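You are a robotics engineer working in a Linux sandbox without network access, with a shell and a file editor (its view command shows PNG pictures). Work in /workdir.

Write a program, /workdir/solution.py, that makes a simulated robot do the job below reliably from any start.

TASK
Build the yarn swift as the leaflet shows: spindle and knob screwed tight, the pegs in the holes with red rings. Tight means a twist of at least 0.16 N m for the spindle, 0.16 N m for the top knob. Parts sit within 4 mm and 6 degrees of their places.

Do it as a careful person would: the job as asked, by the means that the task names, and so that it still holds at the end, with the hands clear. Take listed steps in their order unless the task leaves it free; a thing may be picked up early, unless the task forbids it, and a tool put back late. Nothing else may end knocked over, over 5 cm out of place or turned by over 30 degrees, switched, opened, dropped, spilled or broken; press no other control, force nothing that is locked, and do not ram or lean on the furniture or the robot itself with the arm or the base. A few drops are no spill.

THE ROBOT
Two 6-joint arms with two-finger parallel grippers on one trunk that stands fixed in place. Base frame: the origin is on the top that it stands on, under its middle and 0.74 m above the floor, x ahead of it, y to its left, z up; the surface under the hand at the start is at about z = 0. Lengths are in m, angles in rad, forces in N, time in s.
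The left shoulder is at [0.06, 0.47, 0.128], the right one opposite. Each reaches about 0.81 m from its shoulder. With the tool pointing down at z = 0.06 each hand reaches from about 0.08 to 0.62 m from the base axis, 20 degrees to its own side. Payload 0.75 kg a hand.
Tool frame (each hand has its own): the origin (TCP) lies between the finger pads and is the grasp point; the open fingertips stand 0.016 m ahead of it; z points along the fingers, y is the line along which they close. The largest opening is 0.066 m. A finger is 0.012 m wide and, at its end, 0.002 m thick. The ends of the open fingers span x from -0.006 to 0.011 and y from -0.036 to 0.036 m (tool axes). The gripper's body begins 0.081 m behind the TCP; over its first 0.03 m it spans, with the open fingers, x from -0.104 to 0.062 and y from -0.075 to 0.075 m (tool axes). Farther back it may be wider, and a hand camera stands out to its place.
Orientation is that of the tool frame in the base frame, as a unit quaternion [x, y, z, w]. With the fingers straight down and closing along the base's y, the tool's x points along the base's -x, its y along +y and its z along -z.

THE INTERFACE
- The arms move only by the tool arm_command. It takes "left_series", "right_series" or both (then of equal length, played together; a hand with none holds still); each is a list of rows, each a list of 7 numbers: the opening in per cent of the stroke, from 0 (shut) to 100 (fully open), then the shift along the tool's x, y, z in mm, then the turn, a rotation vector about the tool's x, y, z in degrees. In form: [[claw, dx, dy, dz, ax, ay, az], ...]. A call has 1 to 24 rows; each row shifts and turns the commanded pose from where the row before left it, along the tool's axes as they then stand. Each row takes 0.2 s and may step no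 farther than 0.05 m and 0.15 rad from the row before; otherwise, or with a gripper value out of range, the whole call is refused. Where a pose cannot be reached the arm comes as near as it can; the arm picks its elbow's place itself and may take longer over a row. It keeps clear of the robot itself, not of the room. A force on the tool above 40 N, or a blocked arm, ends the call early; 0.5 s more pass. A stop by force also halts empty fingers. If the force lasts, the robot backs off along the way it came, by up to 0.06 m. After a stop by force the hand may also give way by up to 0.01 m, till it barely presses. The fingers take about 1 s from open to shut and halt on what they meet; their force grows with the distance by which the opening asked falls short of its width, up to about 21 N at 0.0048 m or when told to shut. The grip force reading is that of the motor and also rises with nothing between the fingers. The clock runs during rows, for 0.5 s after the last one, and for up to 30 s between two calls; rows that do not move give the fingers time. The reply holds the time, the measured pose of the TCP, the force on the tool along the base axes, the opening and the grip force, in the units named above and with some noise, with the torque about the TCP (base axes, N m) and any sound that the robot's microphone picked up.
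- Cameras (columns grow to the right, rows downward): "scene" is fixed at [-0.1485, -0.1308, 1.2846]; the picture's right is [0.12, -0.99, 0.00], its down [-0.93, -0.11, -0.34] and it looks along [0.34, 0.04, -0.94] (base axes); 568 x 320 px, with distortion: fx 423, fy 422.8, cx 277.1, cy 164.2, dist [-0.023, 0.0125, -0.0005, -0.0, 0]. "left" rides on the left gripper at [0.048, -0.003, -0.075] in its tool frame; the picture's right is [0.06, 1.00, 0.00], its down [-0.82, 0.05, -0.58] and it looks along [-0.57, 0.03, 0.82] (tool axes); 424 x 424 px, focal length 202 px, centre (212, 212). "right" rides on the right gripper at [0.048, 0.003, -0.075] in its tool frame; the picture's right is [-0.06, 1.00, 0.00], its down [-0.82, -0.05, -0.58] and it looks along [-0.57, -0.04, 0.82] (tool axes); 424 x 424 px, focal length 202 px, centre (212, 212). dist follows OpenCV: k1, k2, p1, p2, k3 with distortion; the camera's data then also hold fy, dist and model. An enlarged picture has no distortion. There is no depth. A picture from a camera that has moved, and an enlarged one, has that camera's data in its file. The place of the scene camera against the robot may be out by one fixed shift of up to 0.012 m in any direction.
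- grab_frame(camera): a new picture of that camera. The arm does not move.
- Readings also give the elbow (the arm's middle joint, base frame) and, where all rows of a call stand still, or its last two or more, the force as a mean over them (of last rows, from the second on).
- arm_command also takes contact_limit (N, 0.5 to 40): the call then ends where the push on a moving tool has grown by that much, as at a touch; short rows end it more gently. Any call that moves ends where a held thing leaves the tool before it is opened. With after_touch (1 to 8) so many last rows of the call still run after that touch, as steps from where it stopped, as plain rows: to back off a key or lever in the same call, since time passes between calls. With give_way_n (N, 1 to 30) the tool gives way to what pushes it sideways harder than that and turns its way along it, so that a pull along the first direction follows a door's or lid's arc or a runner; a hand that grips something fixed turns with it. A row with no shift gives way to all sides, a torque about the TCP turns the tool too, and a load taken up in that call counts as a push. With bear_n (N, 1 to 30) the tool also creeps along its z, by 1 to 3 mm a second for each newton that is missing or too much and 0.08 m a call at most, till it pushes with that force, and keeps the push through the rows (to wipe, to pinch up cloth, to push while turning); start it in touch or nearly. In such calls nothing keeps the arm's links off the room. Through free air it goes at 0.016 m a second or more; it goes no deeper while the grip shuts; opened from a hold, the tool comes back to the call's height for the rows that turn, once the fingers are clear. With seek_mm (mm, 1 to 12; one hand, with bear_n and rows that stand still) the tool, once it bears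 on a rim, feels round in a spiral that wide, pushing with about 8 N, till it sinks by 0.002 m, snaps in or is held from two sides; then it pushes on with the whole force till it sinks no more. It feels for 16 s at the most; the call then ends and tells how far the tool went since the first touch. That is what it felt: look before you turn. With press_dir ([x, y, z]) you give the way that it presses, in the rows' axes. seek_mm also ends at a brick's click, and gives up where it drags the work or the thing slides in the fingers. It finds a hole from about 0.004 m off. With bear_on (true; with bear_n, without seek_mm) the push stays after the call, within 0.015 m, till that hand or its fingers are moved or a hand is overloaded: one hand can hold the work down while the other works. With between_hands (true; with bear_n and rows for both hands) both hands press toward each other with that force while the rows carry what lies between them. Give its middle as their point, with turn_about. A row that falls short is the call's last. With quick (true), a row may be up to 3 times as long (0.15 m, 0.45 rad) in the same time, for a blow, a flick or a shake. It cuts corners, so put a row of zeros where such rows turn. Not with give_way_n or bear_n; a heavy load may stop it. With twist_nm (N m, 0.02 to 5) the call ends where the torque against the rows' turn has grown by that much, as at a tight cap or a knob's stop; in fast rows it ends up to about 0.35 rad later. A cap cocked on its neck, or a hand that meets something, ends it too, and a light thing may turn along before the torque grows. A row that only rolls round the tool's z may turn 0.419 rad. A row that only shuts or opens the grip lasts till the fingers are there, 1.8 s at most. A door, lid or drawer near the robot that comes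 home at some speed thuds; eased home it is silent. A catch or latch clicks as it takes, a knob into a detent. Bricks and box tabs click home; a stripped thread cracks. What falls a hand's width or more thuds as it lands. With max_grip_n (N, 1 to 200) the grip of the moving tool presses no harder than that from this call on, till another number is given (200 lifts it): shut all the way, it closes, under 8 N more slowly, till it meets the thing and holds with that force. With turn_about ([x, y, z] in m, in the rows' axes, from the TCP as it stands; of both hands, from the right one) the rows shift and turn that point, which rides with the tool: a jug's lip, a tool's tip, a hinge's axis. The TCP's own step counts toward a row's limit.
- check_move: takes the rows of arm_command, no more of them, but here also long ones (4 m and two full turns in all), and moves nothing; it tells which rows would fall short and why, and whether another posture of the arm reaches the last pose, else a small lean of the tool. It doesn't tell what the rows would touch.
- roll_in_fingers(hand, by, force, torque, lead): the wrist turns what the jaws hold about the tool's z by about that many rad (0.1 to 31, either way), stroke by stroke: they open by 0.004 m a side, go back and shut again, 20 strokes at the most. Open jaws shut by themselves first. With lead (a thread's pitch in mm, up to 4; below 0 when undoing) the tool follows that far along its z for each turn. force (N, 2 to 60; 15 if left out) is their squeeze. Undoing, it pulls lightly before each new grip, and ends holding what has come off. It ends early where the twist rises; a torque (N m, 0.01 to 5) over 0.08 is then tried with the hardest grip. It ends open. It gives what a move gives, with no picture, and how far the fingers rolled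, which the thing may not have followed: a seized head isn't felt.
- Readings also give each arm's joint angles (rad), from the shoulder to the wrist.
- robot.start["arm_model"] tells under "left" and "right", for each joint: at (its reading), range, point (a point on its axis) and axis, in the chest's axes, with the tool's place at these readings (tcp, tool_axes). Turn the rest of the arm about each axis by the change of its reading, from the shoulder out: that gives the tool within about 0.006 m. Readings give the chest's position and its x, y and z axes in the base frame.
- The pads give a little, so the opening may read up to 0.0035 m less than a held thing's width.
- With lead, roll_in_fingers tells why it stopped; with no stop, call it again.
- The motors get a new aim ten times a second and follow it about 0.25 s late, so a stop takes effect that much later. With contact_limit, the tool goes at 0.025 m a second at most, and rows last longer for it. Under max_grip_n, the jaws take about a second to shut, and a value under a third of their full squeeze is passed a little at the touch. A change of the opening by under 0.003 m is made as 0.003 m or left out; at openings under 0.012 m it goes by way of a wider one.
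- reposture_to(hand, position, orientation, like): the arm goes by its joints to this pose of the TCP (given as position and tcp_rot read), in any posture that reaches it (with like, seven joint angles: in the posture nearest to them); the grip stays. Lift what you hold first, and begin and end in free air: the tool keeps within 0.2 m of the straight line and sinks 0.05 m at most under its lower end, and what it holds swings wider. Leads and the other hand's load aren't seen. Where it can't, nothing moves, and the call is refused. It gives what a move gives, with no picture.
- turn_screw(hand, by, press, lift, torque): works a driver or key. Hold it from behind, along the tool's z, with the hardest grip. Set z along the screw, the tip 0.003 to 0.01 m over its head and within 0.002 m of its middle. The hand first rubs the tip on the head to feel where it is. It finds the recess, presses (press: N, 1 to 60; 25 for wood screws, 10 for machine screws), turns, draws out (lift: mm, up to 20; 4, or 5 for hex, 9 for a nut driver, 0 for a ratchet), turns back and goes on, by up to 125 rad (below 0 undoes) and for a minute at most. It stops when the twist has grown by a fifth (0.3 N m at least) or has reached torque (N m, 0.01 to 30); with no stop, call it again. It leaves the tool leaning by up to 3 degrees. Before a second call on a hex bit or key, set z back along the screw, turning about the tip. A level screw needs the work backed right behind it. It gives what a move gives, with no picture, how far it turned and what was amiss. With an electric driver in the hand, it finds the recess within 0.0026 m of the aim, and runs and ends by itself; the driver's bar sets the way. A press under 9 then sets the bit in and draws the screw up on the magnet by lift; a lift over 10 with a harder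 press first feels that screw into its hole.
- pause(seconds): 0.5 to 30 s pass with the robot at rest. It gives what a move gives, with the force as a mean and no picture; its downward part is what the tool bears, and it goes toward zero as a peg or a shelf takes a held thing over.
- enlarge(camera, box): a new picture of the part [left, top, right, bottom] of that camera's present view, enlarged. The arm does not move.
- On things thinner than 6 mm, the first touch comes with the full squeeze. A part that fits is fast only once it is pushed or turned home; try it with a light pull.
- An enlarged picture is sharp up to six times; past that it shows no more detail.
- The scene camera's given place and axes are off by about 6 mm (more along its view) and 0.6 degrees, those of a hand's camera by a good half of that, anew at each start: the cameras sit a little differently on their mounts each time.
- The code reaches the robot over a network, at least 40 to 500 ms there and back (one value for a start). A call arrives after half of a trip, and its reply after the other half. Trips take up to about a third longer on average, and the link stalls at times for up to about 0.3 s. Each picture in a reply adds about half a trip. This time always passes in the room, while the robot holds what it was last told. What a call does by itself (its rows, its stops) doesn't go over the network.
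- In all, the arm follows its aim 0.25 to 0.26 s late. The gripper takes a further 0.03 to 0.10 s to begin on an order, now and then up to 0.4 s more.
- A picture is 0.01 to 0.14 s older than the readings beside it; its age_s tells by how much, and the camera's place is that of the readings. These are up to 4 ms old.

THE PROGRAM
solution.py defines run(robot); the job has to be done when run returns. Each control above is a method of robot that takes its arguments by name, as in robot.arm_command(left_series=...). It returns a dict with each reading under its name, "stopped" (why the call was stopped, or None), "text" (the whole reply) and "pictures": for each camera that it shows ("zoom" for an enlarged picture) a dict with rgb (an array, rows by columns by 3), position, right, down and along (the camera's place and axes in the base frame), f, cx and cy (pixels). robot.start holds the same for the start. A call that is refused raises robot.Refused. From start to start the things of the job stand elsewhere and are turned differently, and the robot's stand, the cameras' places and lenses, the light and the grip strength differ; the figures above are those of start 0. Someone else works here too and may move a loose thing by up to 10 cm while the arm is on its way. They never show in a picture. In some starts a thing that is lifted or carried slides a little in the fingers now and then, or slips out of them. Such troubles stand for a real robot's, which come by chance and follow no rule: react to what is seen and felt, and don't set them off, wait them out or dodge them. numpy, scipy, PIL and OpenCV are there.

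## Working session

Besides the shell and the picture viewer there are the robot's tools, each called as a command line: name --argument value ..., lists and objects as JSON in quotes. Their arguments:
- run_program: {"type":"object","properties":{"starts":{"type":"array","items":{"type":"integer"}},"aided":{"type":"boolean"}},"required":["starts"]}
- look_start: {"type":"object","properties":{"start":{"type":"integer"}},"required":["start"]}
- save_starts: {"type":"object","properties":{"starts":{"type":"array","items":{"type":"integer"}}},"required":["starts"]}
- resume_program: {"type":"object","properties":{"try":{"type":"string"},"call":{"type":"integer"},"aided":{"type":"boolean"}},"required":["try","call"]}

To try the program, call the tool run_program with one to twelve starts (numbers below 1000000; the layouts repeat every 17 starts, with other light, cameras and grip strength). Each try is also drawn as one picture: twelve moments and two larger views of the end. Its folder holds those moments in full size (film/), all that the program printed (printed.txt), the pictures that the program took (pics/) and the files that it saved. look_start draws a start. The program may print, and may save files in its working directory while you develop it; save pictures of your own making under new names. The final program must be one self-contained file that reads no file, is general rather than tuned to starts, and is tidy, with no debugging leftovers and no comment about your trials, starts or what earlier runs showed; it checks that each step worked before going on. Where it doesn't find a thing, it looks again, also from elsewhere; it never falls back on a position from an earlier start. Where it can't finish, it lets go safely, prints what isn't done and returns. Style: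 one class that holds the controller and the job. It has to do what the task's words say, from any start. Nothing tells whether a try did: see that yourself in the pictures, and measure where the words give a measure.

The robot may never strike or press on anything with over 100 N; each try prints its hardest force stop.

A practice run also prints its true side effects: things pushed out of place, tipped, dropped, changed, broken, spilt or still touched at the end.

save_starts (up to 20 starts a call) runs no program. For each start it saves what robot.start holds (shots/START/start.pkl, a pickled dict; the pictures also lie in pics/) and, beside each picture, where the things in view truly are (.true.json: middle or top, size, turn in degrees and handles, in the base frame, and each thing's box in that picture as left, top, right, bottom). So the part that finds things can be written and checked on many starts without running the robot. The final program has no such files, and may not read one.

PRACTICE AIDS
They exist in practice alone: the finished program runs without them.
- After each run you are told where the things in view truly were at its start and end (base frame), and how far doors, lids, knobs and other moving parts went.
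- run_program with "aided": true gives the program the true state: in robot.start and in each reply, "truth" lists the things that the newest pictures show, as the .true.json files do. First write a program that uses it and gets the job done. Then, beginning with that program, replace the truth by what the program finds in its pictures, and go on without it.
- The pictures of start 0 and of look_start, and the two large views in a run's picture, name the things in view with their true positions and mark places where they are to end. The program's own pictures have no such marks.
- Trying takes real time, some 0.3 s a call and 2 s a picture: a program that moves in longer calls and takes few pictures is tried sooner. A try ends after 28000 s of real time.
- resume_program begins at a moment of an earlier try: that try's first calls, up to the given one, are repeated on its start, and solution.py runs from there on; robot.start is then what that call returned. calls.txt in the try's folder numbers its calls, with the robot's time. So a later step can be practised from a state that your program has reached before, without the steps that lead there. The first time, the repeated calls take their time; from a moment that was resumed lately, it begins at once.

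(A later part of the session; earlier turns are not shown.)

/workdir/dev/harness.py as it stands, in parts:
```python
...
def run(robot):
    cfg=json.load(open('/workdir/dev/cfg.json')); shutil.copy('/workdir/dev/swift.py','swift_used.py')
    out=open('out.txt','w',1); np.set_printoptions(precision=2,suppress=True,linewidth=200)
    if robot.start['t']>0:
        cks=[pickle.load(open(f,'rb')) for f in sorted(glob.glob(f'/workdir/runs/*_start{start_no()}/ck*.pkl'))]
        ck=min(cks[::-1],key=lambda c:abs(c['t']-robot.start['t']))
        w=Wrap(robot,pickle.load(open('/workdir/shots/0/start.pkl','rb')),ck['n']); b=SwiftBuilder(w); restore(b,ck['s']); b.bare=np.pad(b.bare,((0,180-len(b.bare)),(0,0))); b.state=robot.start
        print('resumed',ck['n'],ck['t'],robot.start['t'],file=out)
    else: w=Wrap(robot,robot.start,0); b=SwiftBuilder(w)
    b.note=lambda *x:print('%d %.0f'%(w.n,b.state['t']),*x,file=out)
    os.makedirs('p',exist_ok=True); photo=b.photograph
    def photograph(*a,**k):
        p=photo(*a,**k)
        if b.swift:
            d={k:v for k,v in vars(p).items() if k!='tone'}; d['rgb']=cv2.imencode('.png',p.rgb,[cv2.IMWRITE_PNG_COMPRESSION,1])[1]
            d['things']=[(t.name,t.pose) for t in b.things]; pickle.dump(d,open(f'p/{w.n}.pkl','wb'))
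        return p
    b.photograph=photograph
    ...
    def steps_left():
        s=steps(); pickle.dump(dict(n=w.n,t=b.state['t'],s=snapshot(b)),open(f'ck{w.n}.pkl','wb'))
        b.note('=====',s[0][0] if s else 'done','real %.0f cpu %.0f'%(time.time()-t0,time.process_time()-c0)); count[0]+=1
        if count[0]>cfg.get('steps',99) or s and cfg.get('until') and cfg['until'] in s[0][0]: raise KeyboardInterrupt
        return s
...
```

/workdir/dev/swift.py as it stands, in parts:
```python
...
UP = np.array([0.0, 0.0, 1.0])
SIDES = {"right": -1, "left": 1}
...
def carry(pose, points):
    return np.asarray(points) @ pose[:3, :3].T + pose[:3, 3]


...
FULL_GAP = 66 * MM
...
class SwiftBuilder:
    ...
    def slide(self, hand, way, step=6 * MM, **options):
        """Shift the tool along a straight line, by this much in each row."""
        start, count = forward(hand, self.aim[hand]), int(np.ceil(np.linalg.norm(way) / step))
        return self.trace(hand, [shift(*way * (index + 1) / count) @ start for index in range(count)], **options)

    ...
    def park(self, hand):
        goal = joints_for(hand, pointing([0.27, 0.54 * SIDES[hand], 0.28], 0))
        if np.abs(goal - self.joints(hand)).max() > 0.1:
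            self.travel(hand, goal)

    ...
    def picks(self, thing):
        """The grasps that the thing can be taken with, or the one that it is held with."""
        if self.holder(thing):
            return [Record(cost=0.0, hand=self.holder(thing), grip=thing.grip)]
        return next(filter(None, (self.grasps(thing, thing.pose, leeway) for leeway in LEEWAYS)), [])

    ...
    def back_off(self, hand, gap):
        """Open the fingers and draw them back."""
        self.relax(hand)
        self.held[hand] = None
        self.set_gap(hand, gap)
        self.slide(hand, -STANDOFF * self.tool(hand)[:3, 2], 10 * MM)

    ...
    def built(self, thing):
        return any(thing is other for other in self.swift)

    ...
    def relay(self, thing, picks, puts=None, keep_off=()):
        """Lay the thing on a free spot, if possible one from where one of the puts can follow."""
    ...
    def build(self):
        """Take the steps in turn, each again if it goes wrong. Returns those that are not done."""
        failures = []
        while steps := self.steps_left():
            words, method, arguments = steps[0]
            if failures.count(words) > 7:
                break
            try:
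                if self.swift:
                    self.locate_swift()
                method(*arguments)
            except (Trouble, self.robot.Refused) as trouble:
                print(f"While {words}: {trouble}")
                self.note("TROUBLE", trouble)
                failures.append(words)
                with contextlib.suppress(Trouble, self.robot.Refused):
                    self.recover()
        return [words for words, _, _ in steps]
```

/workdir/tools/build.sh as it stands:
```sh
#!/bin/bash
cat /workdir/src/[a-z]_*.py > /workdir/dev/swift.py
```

```bash
cd /workdir; cat src/h_job.py
```

```text
    # ---- the swift

    def move_swift(self, pose):
        for thing in self.swift:
            thing.pose = pose @ thing.place

    def built(self, thing):
        return any(thing is other for other in self.swift)

    def build_in(self, thing, place):
        thing.place = place
        self.swift.append(thing)
        self.move_swift(self.foot.pose)

    def locate_swift(self):
        """Measure where the foot stands and how the arms on it are turned, and see that the newest part is still on."""
        yaw, last = yaw_of(self.foot.pose), self.swift[-1]
        pictures = self.measure(self.foot)
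        pose = shift(*self.foot.pose[:3, 3]) @ turn("z", yaw)
        turning = [thing for thing in self.swift if thing.name in ("pale arm", "dark arm", "peg")]
        if turning:
            pose = max((pose @ turn("z", angle) for angle in np.arange(-180, 180, 3) * DEG), key=lambda pose: sum(
                colour_share(pictures, thing.shape, pose @ thing.place, ()) for thing in turning) + 0.05 * np.cos(yaw_of(pose) - yaw))
        pose, quality = fit(pictures, joined(self.swift), pose, (3 * MM, 3 * MM, MM, 0.002, 0.002, 0.05 * bool(turning)), 6 * MM,
                            frame=pose)
        self.move_swift(pose)
        score = grade(pictures, last.shape, last.pose, self.blocks_of([last]))[1]
        self.note("swift", round(quality, 2), round(score, 2), round((yaw_of(pose) - yaw) / DEG, 1))
        if score < DIM and last is not self.foot and not last.tight:
            self.check(last)

    def check(self, thing):
        """Look closely at a part of the swift, and strike it off if it isn't in its place."""
        pictures = self.close_ups(thing)
        pose, score = grade(pictures, thing.shape, thing.pose, self.blocks_of([thing]), 2)
        miss = carry(pose, thing.shape.middle) - carry(thing.pose, thing.shape.middle)
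        self.note("check", thing.name, round(score, 2), miss / MM, round(tilt_of(pose) / DEG, 1))
        if score < DIM or np.linalg.norm(miss) > 8 * MM:
            self.swift = [other for other in self.swift if other is not thing]
            raise Trouble(f"the {thing.name} is not in its place")

    def shove_foot(self):
        hand, tool, way = self.best_shove()
        self.note("shove", hand, way / MM)
        self.park(OTHER[hand])
        self.set_gap(hand, FULL_GAP)
        self.travel(hand, joints_for(hand, tool @ shift(0, 0, -STANDOFF)))
        self.reach_in(hand, tool)
        self.slide(hand, way, 4 * MM)
        self.slide(hand, -0.012 * unit(way))
        self.back_off(hand, FULL_GAP)
        self.move_swift(shift(*way - 0.012 * unit(way)) @ self.foot.pose)

    def clear_picks(self, thing):
        """The ways to take the thing, once a loose part that lies in the way is set aside."""
        for _ in range(3):
            if not self.holder(thing):
                self.measure(thing)
            picks = self.picks(thing)
            if picks:
                return picks
            skin = carry(thing.pose, thing.shape.skin)
            loose = [(distances(other.shape.blocks(other.pose), skin).min(), other) for other in self.parts.values()
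                     if self.known(other) and other is not thing and not self.built(other)]
            gap, other = min(loose, key=lambda item: item[0], default=(1, None))
            if gap > 0.04:
                break
            self.set_aside(other, [column(shift(*point[:2], 0), 0.04, (0, 0.03)) for point in skin[::4]])
        raise Trouble(f"there is no room to take the {thing.name}")

    def set_aside(self, thing, keep_off):
        self.measure(thing)
        self.relay(thing, self.picks(thing), None, keep_off)

    def fetch(self, thing, place):
        """Get the thing into a hand that can bring it to its place on the foot. Returns that hand's grasp."""
        for _ in range(3):
            picks, puts = self.clear_picks(thing), self.puts(thing, self.foot.pose @ place)
            if not puts:
                raise Trouble(f"the place of the {thing.name} is out of reach")
            way = self.best_way(thing, picks, puts)
            if way:
                self.note("way", thing.name, way.pick.hand, way.put.hand, round(way.cost, 1))
                self.carry_along(thing, way)
                return way.put
            self.relay(thing, picks, puts)
        raise Trouble(f"the {thing.name} could not be fetched")

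    def relay(self, thing, picks, puts=None, keep_off=()):
        """Lay the thing on a free spot, if possible one from where one of the puts can follow."""
        options = []
        for spot in itertools.islice(self.free_spots(thing, keep_off), 40 if picks else 0):
            there = self.grasps(thing, spot)
            way = self.best_way(thing, picks, there)
            if way:
                onward = self.best_way(thing, there, puts) if puts else way
                options.append((way.cost + (onward.cost if onward else 50), spot, way))
                if sum(cost < 50 for cost, _, _ in options) > 3:
                    break
        if not options:
            raise Trouble(f"there is no free spot for the {thing.name}")
        _, spot, way = min(options, key=lambda option: option[0])
        self.note("relay", thing.name, spot[:3, 3], way.pick.hand, way.put.hand)
        self.carry_along(thing, way)
        self.put_down(way.put.hand, spot @ way.put.spin)

    def sight(self, hand, host, place):
        """Hover beside the held thing's place on the host things and measure both. Returns that place's pose."""
        thing = self.held[hand]
        seat = SEATS[thing.name]
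        over = shift(0, 0, seat.depth + HOVER) @ host[0].pose @ place @ invert(thing.in_tool)
        asides = [(-12, 0), (-6, 0), (0, 0)] if thing.shape.round else [(0, side * y) for y in (34, 26, 16, 0) for side in (1, -1)]
        goals = [self.within_range(hand, shift(*(over[:3, :2] @ aside) * (MM, MM, 0)) @ over) for aside in asides]
        room = self.room_test(hand)
        self.travel(hand, next((q for q in goals if q is not None and room(q) > 4 * MM), goals[-1]))
        entry = carry(host[0].pose @ place, seat.nose + seat.depth * UP)
        pictures = [self.photograph(hand, (entry + carry(thing.pose, seat.nose)) / 2, 0.035),
                    self.photograph(hand, entry - 0.03 * UP, 0.1)]
        self.inspect(hand)
        shape, blocks = joined(host), self.blocks_of(host)
        pose, quality = max((fit(pictures, shape, host[0].pose, (4 * MM, 4 * MM, 2 * MM, 0.005, 0.005, 0.03), reach, blocks,
                                 shift(*entry)) for reach in (2 * MM, 4 * MM, 7 * MM)), key=lambda item: item[1])
        self.note("sight", round(quality, 2), (carry(pose @ place, seat.nose + seat.depth * UP) - entry) / MM,
                  step_of(pose @ invert(host[0].pose))[3:] / DEG)
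        if quality < DIM:
            raise Trouble("the swift is no longer where it was")
        if host[0] is self.foot:
            self.move_swift(pose)
        return pose @ place

    def aim_at(self, hand, pose, within=0.7 * MM):
        """Bring the held thing to rest at pose."""
        thing = self.held[hand]
        self.land(hand, pose @ invert(thing.in_tool), carry(thing.in_tool, SEATS[thing.name].nose), UP, within)

    def work_down(self, hand, pose, goal, radii):
        """Lower the held thing to less than goal above pose, feeling round in circles where it catches."""
        thing = self.held[hand]
        high = self.lower(hand, pose[2, 3])
        self.note("lower", high / MM, goal / MM, (thing.pose - pose)[:2, 3] / MM, self.state[f"{hand}_force"])
        for radius in radii:
            if high < goal:
                break
            centre = shift(0, 0, high - 2.5 * MM) @ pose @ invert(thing.in_tool)
            self.trace(hand, [shift(radius * MM * np.cos(angle), radius * MM * np.sin(angle), 0) @ centre
                              for angle in np.arange(14) * np.pi / 6])
            self.note("  circle", (thing.pose - pose)[:3, 3] / MM, self.state[f"{hand}_force"])
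            high = self.lower(hand, pose[2, 3])
            self.note("wiggle", radius, high / MM, (thing.pose - pose)[:2, 3] / MM, self.state[f"{hand}_force"])
        if high > goal:
            raise Trouble(f"the {thing.name} does not go into its place")
        return high

    def enter(self, hand, pose):
        """Bring the held thing from above to pose; a screw only into the mouth of its thread."""
        thing = self.held[hand]
        rim, goal = SEATS[thing.name].depth, 2.5 * MM
        if thing.name in SCREWS:
            aside = (pose @ invert(thing.in_tool))[:3, 1] * (9 * MM, 9 * MM, 0)
            self.aim_at(hand, shift(*aside + (rim + 5 * MM) * UP) @ pose, 2 * MM)
            rim = self.lower(hand, pose[2, 3])
            goal = rim - 1.3 * MM
            self.note("rim", rim / MM, (thing.pose - pose)[:2, 3] / MM)
            self.slide(hand, 15 * MM * UP)
        self.aim_at(hand, shift(0, 0, rim + 2.5 * MM) @ pose)
        return self.work_down(hand, pose, goal, (0.8, 1.5, 2.2, 3))

    def start_screw(self, hand, pose):
        """Give the held screw its first turn in the thread at pose. Returns how high it then stands."""
        thing, roll = self.held[hand], self.joints(hand)[5]
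        high = self.enter(hand, pose)
        self.stroke(hand)
        self.note("first stroke", (high - thing.pose[2, 3] + pose[2, 3]) / MM)
        if thing.pose[2, 3] - pose[2, 3] > high - 0.5 * MM:
            self.twist(hand, roll - self.joints(hand)[5], 2 * MM)
            raise Trouble(f"the thread of the {thing.name} does not catch")
        return thing.pose[2, 3] - pose[2, 3]

    def peg_height(self, hand, arm, place, pose):
        """How high the held peg is seen to stand over its place on the arm, which dips under the least push."""
        peg, hole = self.held[hand], carry(pose, 16 * MM * UP)
        picture = self.photograph(hand, hole, 0.055)
        fits = [fit([picture], arm.shape, shift(0, 0, -dip * MM) @ pose @ invert(place), (MM, MM, 4 * MM, 0.02, 0.02, 0.01),
                    2 * MM, self.blocks_of([arm]), shift(*hole)) for dip in (0, 4, 8, 12)]
        seen, quality = max(fits, key=lambda item: item[1])
        self.note("peg", round(quality, 2), (seen @ place - pose)[:3, 3] / MM, (peg.pose - seen @ place)[:3, 3] / MM)
        return (peg.pose - seen @ place)[2, 3]

    def set_peg(self, hand, arm, place):
        peg = self.held[hand]
        for x, y in PECKS:
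            pose = self.sight(hand, [arm], place)
            self.aim_at(hand, shift(*(pose @ invert(peg.in_tool))[:3, :2] @ (x, y) * (MM, MM, 0) + 19 * MM * UP) @ pose)
            for height, most in ((7 * MM, 11.5 * MM), (-2.5 * MM, 3 * MM)):
                self.slide(hand, ((pose - peg.pose)[2, 3] + height) * UP, 3 * MM)
                if self.peg_height(hand, arm, place, pose) > most:
                    break
            else:
                return
            self.slide(hand, ((pose - peg.pose)[2, 3] + 35 * MM) * UP)
        raise Trouble("the peg does not go into its hole")

    def mount_part(self, thing, place, arm=None):
        """Fetch the thing and put it at place on the foot, a peg into the arm."""
        put = self.fetch(thing, place)
        hand = put.hand
        self.park(OTHER[hand])
        if arm:
            self.set_peg(hand, arm, invert(arm.place) @ place @ put.spin)
        elif thing.name in SCREWS:
            place = shift(0, 0, self.start_screw(hand, self.sight(hand, self.swift, place @ put.spin))) @ place
        else:
            self.enter(hand, self.sight(hand, self.swift, place @ put.spin))
        self.back_off(hand, put.gap)
        self.build_in(thing, place)

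    # ---- screwing

    def twist(self, hand, angle, press, **options):
        """Turn the held thing clockwise about its own axis while pressing it down."""
        thing = self.held[hand]
        centre = shift(*carry(self.tool(hand), carry(thing.in_tool, thing.shape.middle) * (1, 0, 1)))
        start = forward(hand, self.aim[hand])
        start = shift(0, 0, self.tool(hand)[2, 3] - press - start[2, 3]) @ start
        centre[:2, 3] += (start - self.tool(hand))[:2, 3]
        angles = np.linspace(0, angle, 1 + int(np.ceil(abs(angle) / 0.13)))[1:]
        return self.trace(hand, [centre @ shift(0, 0, -PITCH * part / (2 * np.pi)) @ turn("z", -part) @ invert(centre) @ start
                                 for part in angles], **options)

    def stroke(self, hand):
        """Turn the held thing as far as the wrist goes. Returns whether it is tight."""
        while (left := STROKE / 2 - self.joints(hand)[5]) > 0.1:
            stop = self.twist(hand, left, 3 * MM, twist_nm=0.11)
            torques = [self.torque(hand)]
            self.note("stroke", stop and stop[:60], round(self.joints(hand)[5], 2), torques[-1], self.tool(hand)[:3, 3] / MM,
                      self.state[f"{hand}_force"], self.gap(hand) / MM)
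            while (stop and len(torques) < 4 or max(torques[-3:]) > 0.17) and self.joints(hand)[5] < 2.88:
                self.twist(hand, 3 * DEG, 5 * MM)
                torques.append(self.torque(hand))
                self.note("  inch", torques[-1], self.state[f"{hand}_force"][2], self.tool(hand)[2, 3] / MM)
                if min(torques[-2:]) > TIGHT or len(torques) > 15 and np.median(torques[-15:]) > TIGHT - 0.04:
                    return True
            if not stop:
                break
        return False

    def torque(self, hand):
        return self.state[f"{hand}_ft_torque"][2]

    def screw_home(self, thing):
        """Turn the thing that stands in its thread till it is tight."""
        grip = GRIPS[thing.name][0]
        options = [self.best_grasp(hand, thing, thing.pose, grip, 0.01, True) for hand in SIDES]
        if not any(options):
            raise Trouble(f"the {thing.name} is out of reach")
        best = min(filter(None, options), key=lambda option: option.cost)
        hand, home = best.hand, SEATS[thing.name].place
        self.park(OTHER[hand])
        self.grasp(thing, best, best.spin)
        for _ in range(14):
            before = self.tool(hand)
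            thing.tight = self.stroke(hand)
            thing.place = shift(0, 0, (self.tool(hand) - before)[2, 3]) @ thing.place
            self.note("height", (thing.place - home)[2, 3] / MM)
            if thing.tight:
                break
            self.regrip(hand, grip)
        self.back_off(hand, grip.width + OPENING)
        if not thing.tight:
            raise Trouble(f"the {thing.name} does not get tight")
        thing.place = home
        self.move_swift(self.foot.pose)

    def regrip(self, hand, grip):
        """Open the fingers, roll the wrist back and take the thing in its thread anew."""
        thing = self.held[hand]
        x, y, _ = carry(self.tool(hand), thing.in_tool[:3, 3] * (1, 0, 1))
        self.move_swift(shift(x, y, self.foot.pose[2, 3]) @ turn("z", yaw_of(self.foot.pose)))
        self.relax(hand)
        self.held[hand] = None
        self.set_gap(hand, grip.width + OPENING)
        back = -STROKE / 2 - self.joints(hand)[5]
        self.aim[hand][5] += back
        self.play(hand, [self.command[hand] @ turn("z", angle) for angle in np.linspace(0, back, 16)[1:]])
        picture = self.photograph(hand, carry(thing.pose, thing.shape.middle), 0.04)
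        pose, quality = fit([picture], thing.shape, thing.pose, (3 * MM, 3 * MM, 0.3 * MM, 0.003, 0.003, 1e-4))
        self.note("regrip", round(quality, 2), (pose - thing.pose)[:3, 3] / MM)
        if quality < DIM:
            raise Trouble(f"the {thing.name} has left its place")
        pose = shift(*pose[:3, 3]) @ turn("z", yaw_of(self.tool(hand)) - yaw_of(grip.tool))
        self.trace(hand, [shift(0, 0, height * MM) @ pose @ grip.tool for height in (3, 6, 6, 4, 2, 1, 0)])
        self.advance(hand, pose @ grip.tool)
        self.close_on(hand, thing, pose, grip)

    # ---- the steps

    def prepare(self):
        """Calibrate the arms and find what is on the table."""
        pictures = self.survey()
        self.furniture = leaflets(self.calibrate(pictures)) or self.furniture[1:]
        for hand in SIDES:
            self.table[hand] = table_tone([picture for picture in pictures if picture.hand == hand])
        for picture in pictures:
            picture.table = self.table[picture.hand]
        self.take_stock(pictures)
        self.swift = [self.foot]

    def add_part(self, thing):
        for _ in range(3):
            if not self.can_screw(self.foot.pose, 4 * MM):
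                self.shove_foot()
                self.locate_swift()
        if thing.name == "pale arm":
            for arm in (self.parts["dark arm"], thing):
                if not self.holder(arm):
                    self.measure(arm)
            self.move_swift(shift(*self.foot.pose[:3, 3]) @ turn("z", self.cross_yaw()))
        self.mount_part(thing, SEATS[thing.name].place)

    def marked_hole(self, arm, side):
        """The place on the foot of a peg in the red-ringed hole at one end of the arm."""
        point = carry(arm.pose, [side * 0.15, 0, 18 * MM])
        holes = [at for at in PEG_HOLES if at * side > 0]
        for count in (1, 3):
            for picture in self.views_of(point, 0.18, [0.06], count, self.swift):
                pose, quality = fit([picture], arm.shape, arm.pose, (3 * MM, 3 * MM, MM, 0.005, 0.005, 0.02), frame=shift(*point))
                tones = [sample(picture.tone, project(picture, carry(pose, ring_points([at, 0, 18 * MM], 7 * MM, 24)[0]))[0])
                         for at in holes]
                redness = np.array([np.median(tone[:, 0] - tone[:, 1]) for tone in tones])
                self.note("rings", arm.name, side, round(quality, 2), redness)
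                if redness.max() > np.median(redness) + 0.2:
                    return arm.place @ shift(holes[redness.argmax()], 0, 0) @ SEATS["peg"].place
        raise Trouble(f"no red ring is seen at an end of the {arm.name}")

    def add_peg(self, arm, side):
        place = self.marked_hole(arm, side)
        loose = [peg for peg in self.pegs if not self.built(peg)]
        peg = min(loose, key=lambda peg: (not self.holder(peg), not peg.rack, self.effort(peg, self.foot.pose @ place)))
        self.mount_part(peg, place, arm)

    def look_over(self):
        """See that the pegs stand in their places, and take the hands away."""
        for peg in self.pegs:
            self.check(peg)
        for hand in SIDES:
            self.park(hand)
        self.finished = True

    def steps_left(self):
        """What is still to do, in the leaflet's order: (words, method, arguments)."""
        steps = [] if self.swift else [("finding the parts", self.prepare, ())]
        for name in ("spindle", "washer", "pale arm", "dark arm", "knob"):
            thing = self.parts[name]
            if not self.built(thing):
                steps.append((f"putting on the {name}", self.add_part, (thing,)))
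            if name in SCREWS and not thing.tight:
                steps.append((f"tightening the {name}", self.screw_home, (thing,)))
        for name, side in itertools.product(("pale arm", "dark arm"), (-1, 1)):
            end = (SEATS[name].place @ shift(side, 0, 0))[:2, 3]
            if not any(self.built(peg) and peg.place[:2, 3] @ end > 0.1 for peg in self.pegs):
                steps.append((f"setting a peg in the {name}", self.add_peg, (self.parts[name], side)))
        return steps + [("the last look", self.look_over, ())] * (not self.finished)
```

```bash
cd /workdir; cat > /tmp/e.py <<'EOF'
from tools.ed import *
sub('src/i_run.py','''        return [words for words, _, _ in steps]''','''        return [words for words, _, _ in steps]

    def let_go(self):
        """Put down what the hands still hold and take them away."""
        for hand in SIDES:
            with contextlib.suppress(Trouble, self.robot.Refused):
                if self.held[hand] and not self.built(self.held[hand]):
                    self.relay(self.held[hand], self.picks(self.held[hand]))
        for hand in SIDES:
            with contextlib.suppress(Trouble, self.robot.Refused):
                if self.held[hand]:
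                    self.slide(hand, -carry(self.held[hand].pose, self.held[hand].shape.skin)[:, 2].min() * UP, contact_limit=6)
                    self.back_off(hand, FULL_GAP)
                self.park(hand)''')
sub('dev/harness.py','''    b.note=lambda *x:print('%d %.0f'%(w.n,b.state['t']),*x,file=out)''','''    troubles=[0]
    def note(*x):
        print('%d %.0f'%(w.n,b.state['t']),*x,file=out); troubles[0]+=x[0]=='TROUBLE'
    b.note=note''')
sub('dev/harness.py','''        if count[0]>cfg.get('steps',99) or''','''        if count[0]>cfg.get('steps',99) or troubles[0]>cfg.get('troubles',99) or time.time()-t0>cfg.get('real',1e9) or''')
EOF
tools/py /tmp/e.py; tools/build.sh; echo '{"recover":1,"troubles":3,"real":4000}' > dev/cfg.json; cat solution.py; cat dev/truth.py | head -40; python -c "import ast;ast.parse(open('dev/swift.py').read())"
```

```text
import sys; sys.path.insert(0,'/workdir/dev')
from harness import run
import json,glob,re,os,numpy as np
from swift import *
def truth(start):
    T={}
    for s in os.listdir('/workdir/shots'):
        if int(s)%17==start%17:
            for f in glob.glob(f'/workdir/shots/{s}/pics/*.true.json'):
                for t in json.load(open(f))['things']: T[(t['name'],tuple(np.round(t['centre'],2)))]=t
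    return list(T.values())
NAMES={'swift foot':'foot','thick washer':'washer','pale arm':'pale arm','dark arm':'dark arm','yarn peg':'peg','spindle':'spindle','top knob':'knob','spindle rack':'rack','peg holder':'rack'}
def gauge(b): return shift(.06,0,0)@turn('z',np.mean([b.offset[h][0] for h in SIDES]))@shift(-.06,0,0)
def true_things(start,G=np.eye(4)):
    out=[];furn=[]
    for t in truth(start):
        P=G@shift(*t['centre'])@turn('z',t['yaw']*DEG)
        if t['name'] in NAMES:
            n=NAMES[t['name']]; s=SHAPES[n]; out.append(Record(name=n,shape=s,pose=P@turn('y' if n=='spindle' else 'x',t['tilt']*DEG)@shift(*-s.middle),raw=t))
        elif t['name']=='leaflet' and t['centre'][1]<0.3: furn.append(block(P,(-.22,.22),(-.1,.1),(-.14,.14)))
    return out,furn or [block(np.eye(4),(.52,1),(-.6,.1),(0,.28))]
def start_no(): return int(re.search(r'start(\d+)$',os.getcwd()).group(1))
def snapshot(b):
    A=[b.foot,*b.racks,*b.parts.values(),*b.pegs]; ix=lambda t:None if t is None else [i for i,u in enumerate(A) if u is t][0]
    d={k:v for k,v in vars(b).items() if k not in('robot','foot','racks','parts','pegs','things','swift','held','note','state') and not callable(v)}
    return d,[{k:(ix(v) if k=='rack' else v) for k,v in vars(t).items() if k!='shape'} for t in A],[ix(t) for t in b.things],[ix(t) for t in b.swift],{h:ix(t) for h,t in b.held.items()}
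def restore(b,s):
    A=[b.foot,*b.racks,*b.parts.values(),*b.pegs]; vars(b).update(s[0])
    for t,v in zip(A,s[1]):
        vars(t).update(v); t.rack=None if v['rack'] is None else A[v['rack']]
        if t.grip: t.grip=min(GRIPS[t.name],key=lambda g:np.abs(g.tool-t.grip.tool).sum())
    b.things=[A[i] for i in s[2]]; b.swift=[A[i] for i in s[3]]; b.held={h:None if i is None else A[i] for h,i in s[4].items()}
```

run_program --starts '[51,52,53,54,55,56]'

```text
start 51: the program ran to its end; ended at 1585 s after 872 calls; force stops 0; side effects: none; picture: runs/029_start51/film.png
truly, at the start (base frame, m): swift foot middle [0.237, -0.147, 0.017], turned 88.0 degrees; thick washer middle [0.53, 0.14, 0.004], turned -84.0 degrees; pale arm middle [0.417, -0.111, 0.021], turned -86.0 degrees; dark arm middle [0.481, -0.106, 0.021], turned -86.0 degrees; yarn peg middle [0.304, 0.094, 0.061], turned 70.0 degrees; yarn peg middle [0.27, 0.0, 0.061], turned 70.0 degrees; yarn peg middle [0.244, -0.303, 0.061], turned 115.0 degrees; yarn peg middle [0.287, -0.394, 0.061], turned 115.0 degrees; spindle middle [0.253, 0.215, 0.015], turned -112.0 degrees; top knob middle [0.389, -0.392, 0.012], turned -99.0 degrees; spindle rack middle [0.287, 0.047, 0.012], turned -110.0 degrees; arm rest middle [0.449, -0.108, 0.006], turned -86.0 degrees; peg holder middle [0.266, -0.348, 0.012], turned -65.0 degrees; leaflet middle [0.638, -0.135, 0.133], turned -87.0 degrees
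truly, at the end (base frame, m): swift foot middle [0.258, -0.138, 0.017], turned 0.0 degrees; thick washer middle [0.258, -0.138, 0.06], turned -143.0 degrees; pale arm middle [0.258, -0.138, 0.073], turned -121.0 degrees; dark arm middle [0.258, -0.138, 0.073], turned -30.0 degrees; yarn peg middle [0.304, 0.094, 0.061], turned 70.0 degrees; yarn peg middle [0.27, 0.0, 0.061], turned 70.0 degrees; yarn peg middle [0.244, -0.303, 0.061], turned 115.0 degrees; yarn peg middle [0.287, -0.394, 0.061], turned 115.0 degrees; spindle middle [0.258, -0.138, 0.059], turned -146.0 degrees; top knob middle [0.258, -0.138, 0.096], turned 75.0 degrees; peg holder middle [0.266, -0.348, 0.012], turned -65.0 degrees; arm rest middle [0.448, -0.109, 0.006], turned -86.0 degrees; iris middle [0.298, 0.53, 0.006], turned 90.0 degrees; eye white middle [0.298, 0.429, 0.006], turned -90.0 degrees; lid frame middle [0.413, 0.455, 0.015], turned -90.0 degrees; leaflet middle [0.638, -0.135, 0.133], turned -87.0 degrees
While putting on the spindle: the spindle does not go into its place
While tightening the knob: the knob has left its place
While tightening the knob: the foot could not be measured
While tightening the knob: the foot is nowhere to be seen

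start 52: the program ran to its end; ended at 925 s after 489 calls; force stops 0; side effects: none; picture: runs/029_start52/film.png
truly, at the start (base frame, m): swift foot middle [0.269, -0.144, 0.017], turned -108.0 degrees; thick washer middle [0.099, -0.085, 0.004], turned 175.0 degrees; pale arm middle [0.426, -0.11, 0.021], turned -93.0 degrees; dark arm middle [0.488, -0.342, 0.016], turned 91.0 degrees; yarn peg middle [0.297, 0.117, 0.061], turned 99.0 degrees; yarn peg middle [0.313, 0.018, 0.061], turned 99.0 degrees; yarn peg middle [0.258, -0.303, 0.061], turned 114.0 degrees; yarn peg middle [0.298, -0.395, 0.061], turned 114.0 degrees; spindle middle [0.406, 0.176, 0.015], turned 12.0 degrees; top knob middle [0.37, -0.432, 0.012], turned 13.0 degrees; spindle rack middle [0.305, 0.068, 0.012], turned -81.0 degrees; arm rest middle [0.458, -0.111, 0.006], turned -93.0 degrees; peg holder middle [0.278, -0.349, 0.012], turned -66.0 degrees; leaflet middle [0.632, -0.157, 0.133], turned -92.0 degrees
truly, at the end (base frame, m): swift foot middle [0.273, -0.205, 0.017], turned -76.0 degrees; thick washer middle [0.272, -0.205, 0.06], turned -88.0 degrees; pale arm middle [0.272, -0.204, 0.073], turned -105.0 degrees; dark arm middle [0.272, -0.205, 0.073], turned -15.0 degrees; yarn peg middle [0.297, 0.117, 0.061], turned 99.0 degrees; yarn peg middle [0.313, 0.018, 0.061], turned 99.0 degrees; yarn peg middle [0.267, -0.315, 0.062], turned 113.0 degrees; yarn peg middle [0.299, -0.406, 0.061], turned 111.0 degrees; spindle middle [0.273, -0.205, 0.059], turned -20.0 degrees; top knob middle [0.273, -0.205, 0.096], turned 41.0 degrees; arm rest middle [0.457, -0.111, 0.006], turned -93.0 degrees; spindle rack middle [0.305, 0.068, 0.012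], turned -81.0 degrees; peg holder middle [0.281, -0.359, 0.012], turned -69.0 degrees; iris middle [0.298, 0.53, 0.006], turned 90.0 degrees; eye white middle [0.298, 0.429, 0.006], turned -90.0 degrees; lid frame middle [0.413, 0.455, 0.015], turned -90.0 degrees
While tightening the knob: the knob has left its place
While tightening the knob: the knob has left its place
While tightening the knob: the knob has left its place
While tightening the knob: the knob is out of reach

start 53: the program ran to its end; ended at 656 s after 315 calls; force stops 0; side effects: swift arm low is still touched; picture: runs/029_start53/film.png
truly, at the start (base frame, m): swift foot middle [0.221, -0.179, 0.017], turned -176.0 degrees; thick washer middle [0.439, 0.036, 0.004], turned -97.0 degrees; pale arm middle [0.412, -0.023, 0.015], turned 85.0 degrees; dark arm middle [0.503, -0.112, 0.021], turned -93.0 degrees; yarn peg middle [0.288, 0.047, 0.061], turned 107.0 degrees; yarn peg middle [0.317, -0.049, 0.061], turned 107.0 degrees; yarn peg middle [0.34, -0.317, 0.061], turned 74.0 degrees; yarn peg middle [0.313, -0.413, 0.061], turned 74.0 degrees; spindle middle [0.308, 0.179, 0.015], turned -179.0 degrees; top knob middle [0.414, -0.49, 0.012], turned 30.0 degrees; spindle rack middle [0.303, -0.001, 0.012], turned -73.0 degrees; arm rest middle [0.471, -0.111, 0.006], turned -93.0 degrees; peg holder middle [0.327, -0.365, 0.012], turned -106.0 degrees; leaflet middle [0.649, -0.146, 0.133], turned -91.0 degrees
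truly, at the end (base frame, m): swift foot middle [0.222, -0.191, 0.017], turned 120.0 degrees; thick washer middle [0.222, -0.191, 0.06], turned -98.0 degrees; pale arm middle [0.223, -0.19, 0.119], turned 92.0 degrees; dark arm middle [0.503, -0.112, 0.021], turned -93.0 degrees; yarn peg middle [0.288, 0.047, 0.061], turned 107.0 degrees; yarn peg middle [0.34, -0.317, 0.061], turned 74.0 degrees; yarn peg middle [0.313, -0.413, 0.061], turned 74.0 degrees; spindle middle [0.222, -0.191, 0.059], turned -116.0 degrees; top knob middle [0.414, -0.49, 0.012], turned 30.0 degrees; spindle rack middle [0.303, -0.001, 0.012], turned -73.0 degrees; peg holder middle [0.327, -0.365, 0.012], turned -106.0 degrees; arm rest middle [0.471, -0.111, 0.006], turned -93.0 degrees; leaflet middle [0.649, -0.146, 0.133], turned -91.0 degrees
While putting on the pale arm: the pale arm does not go into its place
While putting on the pale arm: the left arm can't get to its goal
While putting on the pale arm: the left arm can't get to its goal
While putting on the pale arm: the left arm can't get to its goal

start 54: the program ran to its end; ended at 1371 s after 616 calls; force stops 0; side effects: swift peg is still touched; picture: runs/029_start54/film.png
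truly, at the start (base frame, m): swift foot middle [0.199, -0.082, 0.017], turned -98.0 degrees; thick washer middle [0.413, 0.193, 0.004], turned 162.0 degrees; pale arm middle [0.322, -0.142, 0.021], turned -92.0 degrees; dark arm middle [0.386, -0.145, 0.021], turned -92.0 degrees; yarn peg middle [0.121, 0.148, 0.061], turned 111.0 degrees; yarn peg middle [0.157, 0.055, 0.061], turned 111.0 degrees; yarn peg middle [0.228, -0.22, 0.061], turned 93.0 degrees; yarn peg middle [0.232, -0.32, 0.061], turned 93.0 degrees; spindle middle [0.136, 0.278, 0.015], turned 35.0 degrees; top knob middle [0.141, -0.213, 0.012], turned -96.0 degrees; arm rest middle [0.354, -0.144, 0.006], turned -92.0 degrees; leaflet middle [0.546, -0.073, 0.133], turned -92.0 degrees; peg holder middle [0.23, -0.27, 0.012], turned -87.0 degrees; spindle rack middle [0.139, 0.101, 0.012], turned -69.0 degrees
truly, at the end (base frame, m): swift foot middle [0.201, -0.079, 0.017], turned -98.0 degrees; thick washer middle [0.202, -0.079, 0.06], turned 44.0 degrees; pale arm middle [0.201, -0.079, 0.073], turned -134.0 degrees; dark arm middle [0.202, -0.079, 0.073], turned 136.0 degrees; yarn peg middle [0.121, 0.148, 0.061], turned 111.0 degrees; yarn peg middle [0.156, 0.055, 0.061], turned 99.0 degrees; yarn peg middle [0.255, -0.54, 0.232], turned 36.0 degrees; yarn peg middle [0.232, -0.321, 0.061], turned 92.0 degrees; spindle middle [0.201, -0.079, 0.059], turned -43.0 degrees; top knob middle [0.201, -0.079, 0.095], turned -3.0 degrees; peg holder middle [0.23, -0.271, 0.012], turned -88.0 degrees; arm rest middle [0.353, -0.145, 0.006], turned -92.0 degrees; spindle rack middle [0.139, 0.101, 0.012], turned -69.0 degrees; leaflet middle [0.546, -0.073, 0.133], turned -92.0 degrees
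While tightening the spindle: the spindle slipped out of the right hand
While setting a peg in the pale arm: the swift is no longer where it was
While setting a peg in the pale arm: the swift is no longer where it was
While setting a peg in the pale arm: no red ring is seen at an end of the pale arm

start 55: the program ran to its end; ended at 1220 s after 608 calls; force stops 0; side effects: none; picture: runs/029_start55/film.png
truly, at the start (base frame, m): swift foot middle [0.196, -0.141, 0.017], turned 34.0 degrees; thick washer middle [0.399, 0.0, 0.004], turned -165.0 degrees; pale arm middle [0.335, -0.15, 0.021], turned -90.0 degrees; dark arm middle [0.399, -0.15, 0.021], turned -90.0 degrees; yarn peg middle [0.141, 0.115, 0.061], turned 95.0 degrees; yarn peg middle [0.15, 0.016, 0.061], turned 95.0 degrees; yarn peg middle [0.243, -0.313, 0.061], turned 100.0 degrees; yarn peg middle [0.261, -0.411, 0.061], turned 100.0 degrees; spindle middle [0.317, 0.138, 0.015], turned -80.0 degrees; top knob middle [0.143, -0.305, 0.012], turned -96.0 degrees; spindle rack middle [0.146, 0.066, 0.012], turned -85.0 degrees; arm rest middle [0.367, -0.15, 0.006], turned -90.0 degrees; peg holder middle [0.252, -0.362, 0.012], turned -80.0 degrees; leaflet middle [0.536, -0.162, 0.133], turned -92.0 degrees
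truly, at the end (base frame, m): swift foot middle [0.191, -0.162, 0.017], turned 160.0 degrees; pale arm middle [0.191, -0.162, 0.073], turned 121.0 degrees; dark arm middle [0.191, -0.163, 0.073], turned -148.0 degrees; yarn peg middle [0.141, 0.115, 0.061], turned 95.0 degrees; yarn peg middle [0.15, 0.016, 0.061], turned 95.0 degrees; yarn peg middle [0.243, -0.313, 0.061], turned 100.0 degrees; yarn peg middle [0.261, -0.411, 0.061], turned 100.0 degrees; spindle middle [0.191, -0.162, 0.059], turned 67.0 degrees; top knob middle [0.191, -0.162, 0.1], turned -117.0 degrees; arm rest middle [0.367, -0.15, 0.006], turned -90.0 degrees; peg holder middle [0.252, -0.362, 0.012], turned -80.0 degrees; spindle rack middle [0.146, 0.066, 0.012], turned -85.0 degrees; lid frame middle [0.313, 0.455, 0.015], turned -90.0 degrees; iris middle [0.198, 0.53, 0.006], turned 90.0 degrees; frame rest middle [0.313, 0.455, 0.005], turned -90.0 degrees; eye white middle [0.198, 0.461, 0.006], turned -100.0 degrees
While putting on the washer: the left fingers met something
While putting on the washer: the left fingers missed the washer
While putting on the washer: the left fingers missed the washer
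While tightening the knob: the knob has left its place

start 56: the program ran to its end; ended at 1141 s after 570 calls; force stops 0; side effects: none; picture: runs/029_start56/film.png
truly, at the start (base frame, m): swift foot middle [0.27, -0.147, 0.017], turned -121.0 degrees; thick washer middle [0.247, 0.202, 0.004], turned -102.0 degrees; pale arm middle [0.449, -0.144, 0.021], turned -91.0 degrees; dark arm middle [0.513, -0.145, 0.021], turned -91.0 degrees; yarn peg middle [0.318, 0.115, 0.061], turned 104.0 degrees; yarn peg middle [0.342, 0.018, 0.061], turned 104.0 degrees; yarn peg middle [0.302, -0.34, 0.061], turned 80.0 degrees; yarn peg middle [0.285, -0.438, 0.061], turned 80.0 degrees; spindle middle [0.443, 0.182, 0.015], turned -88.0 degrees; top knob middle [0.18, -0.526, 0.012], turned 132.0 degrees; spindle rack middle [0.33, 0.066, 0.012], turned -76.0 degrees; peg holder middle [0.294, -0.389, 0.012], turned -100.0 degrees; arm rest middle [0.481, -0.144, 0.006], turned -91.0 degrees; leaflet middle [0.645, -0.15, 0.133], turned -90.0 degrees; eye white middle [0.298, 0.429, 0.006], turned -90.0 degrees; lid frame middle [0.413, 0.455, 0.015], turned -90.0 degrees
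truly, at the end (base frame, m): swift foot middle [0.272, -0.171, 0.017], turned 63.0 degrees; thick washer middle [0.272, -0.171, 0.06], turned -24.0 degrees; pale arm middle [0.272, -0.171, 0.073], turned -140.0 degrees; dark arm middle [0.272, -0.171, 0.073], turned -50.0 degrees; yarn peg middle [0.318, 0.115, 0.061], turned 104.0 degrees; yarn peg middle [0.342, 0.018, 0.061], turned 104.0 degrees; yarn peg middle [0.157, -0.269, 0.119], turned 127.0 degrees; yarn peg middle [0.284, -0.44, 0.061], turned 80.0 degrees; spindle middle [0.271, -0.171, 0.059], turned 129.0 degrees; top knob middle [0.271, -0.171, 0.095], turned 8.0 degrees; iris middle [0.298, 0.53, 0.006], turned 90.0 degrees; peg holder middle [0.293, -0.391, 0.012], turned -100.0 degrees; eye white middle [0.298, 0.429, 0.006], turned -90.0 degrees; lid frame middle [0.413, 0.455, 0.015], turned -90.0 degrees; frame rest middle [0.413, 0.455, 0.005], turned -90.0 degrees; oval plate middle [0.346, 0.73, 0.026], turned -90.0 degrees
While putting on the knob: the right arm was stopped on its way: out of reach
While setting a peg in the pale arm: no red ring is seen at an end of the pale arm
While setting a peg in the pale arm: the peg is not in its place
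While setting a peg in the pale arm: no red ring is seen at an end of the pale arm
```

```bash
cd /workdir; grep -v "  land\|  inch\|  circle" runs/029_start51/out.txt | cut -c1-190 | sed -n '18,400p' | grep -v "stop right\|stop left" | head -150
```

```text
67 130 swift 0.68 0.63 0.0
72 142 detect spindle 0.47 [257.6 211.   15.   76.8  89.7]
72 142 way spindle left right 2.7
75 150 last look spindle 0.47 [ 0.63  0.81  0.65  0.49 -1.72 -0.01]
79 158 reached [2.18 0.67 0.17]
80 160 gap spindle 28.099999999999998
82 162 in hand spindle 0.56 [-2.94  0.24 -1.08  0.   -0.69  0.31]
86 171 last look spindle 0.59 [-1.21  0.14  0.34  0.1  -0.64 -0.15]
88 176 reached [ 0.93 -1.08  0.37]
89 177 gap spindle 28.7
95 188 in hand spindle 0.67 [-2.11 -0.08  1.01 -0.23  1.72  0.01]
100 195 in hand spindle 0.65 [-1.85 -0.25  0.78  0.09  1.77  0.  ]
100 195 sight 0.82 [-0.36 -0.14 -0.68] [ 0.06  0.09 -0.  ]
104 203 rim 8.71586605552734 [ 7.88 -6.4 ]
109 211 lower 8.1694729972514 7.415866055527339 [0.14 0.74] [-0.8, -0.9, 12.8]
111 215 wiggle 0.8 8.213293985010955 [1.22 0.09] [-1.5, -2.6, 11.1]
113 220 wiggle 1.5 7.751809044889136 [2.09 0.93] [-0.3, -0.8, 11.0]
115 224 wiggle 2.2 7.969676952018809 [1.96 2.31] [-1.9, -2.1, 9.4]
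117 228 wiggle 3 7.881529701673276 [2.63 2.47] [-1.7, -1.9, 11.2]
117 228 TROUBLE the spindle does not go into its place
119 231 ===== putting on the spindle real 379 cpu 29
125 247 detect foot 0.81 [ 234.6 -150.8   15.3    7.2    0.3]
125 247 swift 0.84 0.83 -0.0
125 247 way spindle right right 0.7
132 263 in hand spindle 0.62 [ 2.06 -0.45 -1.23 -0.07 -9.32  0.  ]
132 263 sight 0.81 [-0.7  -0.43  1.71] [0.01 0.28 0.01]
136 271 rim 10.66399097567595 [ 6.41 -5.61]
142 281 lower 10.401713346467483 9.36399097567595 [1.19 0.04] [-1.5, -4.0, 10.5]
145 286 wiggle 0.8 7.818275756564231 [0.66 0.91] [-4.8, -5.2, 15.6]
147 297 stroke None 2.36 0.04 [ 234.09 -150.71   63.28] [1.4, 3.5, 0.9] 27.900000000000002
147 297 first stroke 1.0184130615711466
150 301 ===== tightening the spindle real 519 cpu 31
155 307 detect foot 0.8 [ 233.  -148.9   17.4    6.7    0.3]
155 307 swift 0.51 0.49 -0.0
159 319 last look spindle 0.56 [ 0.56 -0.35  0.29 -0.15  0.3   0.13]
163 326 reached [ 0.5   0.51 -0.1 ]
164 328 gap spindle 28.299999999999997
166 340 stroke None 2.61 0.1 [ 233.97 -148.59   63.83] [-1.6, -2.3, 1.8] 28.099999999999998
166 340 height 5.591488280358412
170 346 regrip 0.7 [-0.42 -0.6  -0.19]
171 348 reached [-0.17  0.52  0.6 ]
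172 349 gap spindle 28.299999999999997
174 363 stroke None 2.6 0.09 [ 233.85 -149.7    61.78] [0.1, 0.8, 2.8] 27.900000000000002
174 363 height 4.256473607569564
178 368 regrip 0.7 [-0.03 -0.16 -0.09]
179 370 reached [0.89 0.25 0.31]
180 372 gap spindle 28.299999999999997
182 385 stroke None 2.6 0.08 [ 233.47 -149.     60.6 ] [-0.5, -1.5, 0.8] 28.299999999999997
182 385 height 3.000191496521729
186 390 regrip 0.7 [-0.01 -0.53  0.1 ]
187 393 reached [ 0.37  0.06 -1.12]
188 394 gap spindle 28.299999999999997
190 407 stroke None 2.6 0.06 [ 233.92 -150.9    61.1 ] [0.4, -0.6, 0.7] 28.299999999999997
190 407 height 1.9345094095143156
194 412 regrip 0.68 [-0.25 -0.15  0.09]
196 415 reached [ 0.42 -0.6   0.04]
197 417 gap spindle 28.5
199 429 stroke None 2.6 0.06 [ 234.84 -154.86   58.67] [0.6, -0.5, 0.0] 28.5
199 429 height 0.9844592354202076
203 435 regrip 0.64 [-0.31 -0.05 -0.13]
205 438 reached [ 1.21  0.31 -0.3 ]
206 439 gap spindle 28.7
208 451 stroke None 2.6 0.05 [ 233.22 -157.06   58.89] [-0.4, -1.3, -1.3] 28.7
208 451 height 0.29971221215877375
212 456 regrip 0.6 [-0.27 -0.23 -0.03]
214 459 reached [ 0.86  1.1  -0.72]
215 460 gap spindle 28.7
216 465 stroke stopped in row 13 (right hand): the torque grew by the amoun -0.99 -0.2 [ 231.   -162.32   59.15] [0.0, 0.6, -1.0] 28.7
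223 479 stroke None 2.6 0.06 [ 232.09 -163.56   59.12] [0.3, 0.8, -4.3] 28.5
223 479 height 0.14324169209795415
227 484 regrip 0.61 [-0.18 -0.02 -0.3 ]
229 488 reached [ 0.62 -1.01  0.26]
230 489 gap spindle 28.299999999999997
231 491 stroke stopped in row 5 (right hand): the torque grew by the amount -2.06 -0.27 [ 233.3  -165.55   57.72] [-1.2, 0.6, 0.8] 27.900000000000002
238 505 stroke None 2.57 0.2 [ 233.57 -166.67   57.74] [2.8, 0.9, -1.9] 27.900000000000002
244 510 height 0.04730681950871132
248 516 regrip 0.61 [-0.52 -1.89 -0.35]
250 519 reached [ 0.99 -1.12 -0.97]
251 520 gap spindle 28.7
252 521 stroke stopped in row 2 (right hand): the torque grew by the amount -2.59 -0.1 [ 234.83 -166.34   58.76] [-0.4, 0.4, -2.4] 28.7
258 535 stroke None 2.56 0.18 [ 236.29 -167.16   58.87] [2.3, 2.2, -2.6] 27.900000000000002
260 537 height 0.33140850467411676
263 540 ===== putting on the washer real 900 cpu 33
268 547 detect foot 0.79 [ 236.  -171.    17.     3.9    0.3]
268 547 swift 0.46 0.52 -0.0
273 560 detect washer 0.56 [532.7 130.7   4.7  -0.1   0.7]
273 560 way washer left left 1.7
276 567 last look washer 0.81 [-0.06  0.7  -0.54  0.63  0.72  0.01]
278 571 reached [-1.07  0.16  0.03]
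279 572 gap washer 28.5
281 574 in hand washer 0.69 [ 0.06  0.29  1.11 -0.34  0.13  0.24]
285 579 in hand washer 0.72 [ 0.01  0.25  1.28 -0.4   0.51  0.29]
285 579 sight 0.73 [ 0.5   0.13 -2.06] [ 0.14 -0.07  0.  ]
292 590 lower 27.637445842537502 2.5 [ 1.05 -1.34] [-0.5, 2.5, 5.0]
299 600 wiggle 0.8 1.7628177514617747 [ 0.54 -1.77] [-0.1, 3.2, 6.0]
302 605 ===== putting on the pale arm real 969 cpu 37
308 620 detect foot 0.72 [ 235.7 -171.9   17.5    1.8    0.9]
308 620 swift 0.42 0.6 0.0
314 628 detect dark arm 0.68 [ 478.9 -114.    20.4   93.     0.7]
320 636 detect pale arm 0.65 [ 415.1 -118.    20.8   93.     0.9]
320 636 cross (np.float64(2.763962177913272), np.float64(0.6283185307179586))
326 668 detect pale arm 0.65 [ 414.9 -118.1   20.8   93.     0.9]
326 668 way pale arm right right 0.5
329 676 last look pale arm 0.72 [ 0.53 -0.11  0.65 -0.35 -0.17  0.05]
332 683 reached [-1.13 -0.73 -1.03]
333 684 gap pale arm 29.6
335 686 in hand pale arm 0.69 [ 0.17 -0.32  0.37 -0.01  0.33 -0.03]
339 691 in hand pale arm 0.66 [ 0.22 -0.32  1.26  0.04  0.06 -0.09]
339 691 sight 0.58 [ 0.03  0.57 -1.75] [0.29 0.38 0.  ]
350 708 lower -2.011023903025391 2.5 [0.76 1.  ] [0.1, -0.7, 9.7]
353 712 ===== putting on the dark arm real 1103 cpu 69
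360 719 detect foot 0.75 [ 235.8 -171.5   17.7   40.9    0.4]
360 719 swift 0.5 0.33 4.0
366 729 detect dark arm 0.66 [ 478.9 -114.    20.8   93.     0.5]
366 729 way dark arm right right 1.0
369 736 last look dark arm 0.62 [-0.17  0.04  0.36 -0.11  0.17  0.1 ]
373 743 reached [ 2.2  -0.22  0.39]
374 745 gap dark arm 29.6
376 747 in hand dark arm 0.7 [-0.89 -0.31 -2.06  0.17  0.18  0.19]
380 751 in hand dark arm 0.68 [-1.12 -0.25 -2.11  0.21  0.25  0.24]
380 751 sight 0.61 [-0.25 -0.66 -0.15] [ 0.22  0.13 -4.02]
387 762 lower -0.41882027480390216 2.5 [0.22 1.2 ] [-1.1, -3.2, 9.3]
390 765 ===== putting on the knob real 1201 cpu 75
397 774 detect foot 0.63 [ 235.6 -171.8   16.6   32.1    1.3]
397 774 swift 0.57 0.2 -3.4
403 781 check dark arm 0.68 [-0.7   1.47  0.01] 0.4
407 791 detect knob 0.58 [ 380.8 -398.6    9.6   -4.5    1.3]
407 791 way knob right right 1.4
410 796 last look knob 0.61 [ 0.14 -0.4   0.21 -0.53 -1.13  1.24]
413 803 reached [-1.14 -0.05 -0.54]
414 804 gap knob 28.5
416 806 in hand knob 0.61 [ 0.79 -0.42  0.67  0.11 -1.81  0.  ]
421 815 in hand knob 0.6 [ 1.28 -0.48  0.18  0.21 -1.44  0.  ]
421 815 sight 0.65 [-0.3   1.5  -0.06] [-0.13  0.01  3.94]
424 821 rim 8.231167836567021 [ 7.26 -6.37]
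430 831 lower 5.867911201973302 6.931167836567021 [0.35 0.24] [-1.7, -4.5, 15.1]
432 841 stroke None 2.57 0.06 [ 236.12 -173.28  107.63] [2.2, 2.5, 2.5] 27.2
432 841 first stroke 1.3194475718069365
435 844 ===== tightening the knob real 1346 cpu 81
442 851 detect foot 0.66 [ 235.5 -172.1   17.3   33.6    1.2]
442 851 swift 0.61 0.51 -3.1
446 864 last look knob 0.64 [ 0.09 -1.05  0.2   0.49 -0.15  0.4 ]
449 870 reached [ 0.86 -0.22 -0.02]
450 872 gap knob 28.7
452 881 stroke None 2.6 0.07 [ 236.46 -171.59  106.74] [0.2, 1.2, 0.3] 28.5
452 881 height 3.201164116555549
456 887 regrip 0.62 [ 0.01 -0.64 -0.06]
458 890 reached [0.35 1.01 0.64]
459 891 gap knob 28.299999999999997
461 900 stroke None 2.59 0.07 [ 236.3  -174.21  103.69] [0.5, 2.5, 1.3] 28.099999999999998
```

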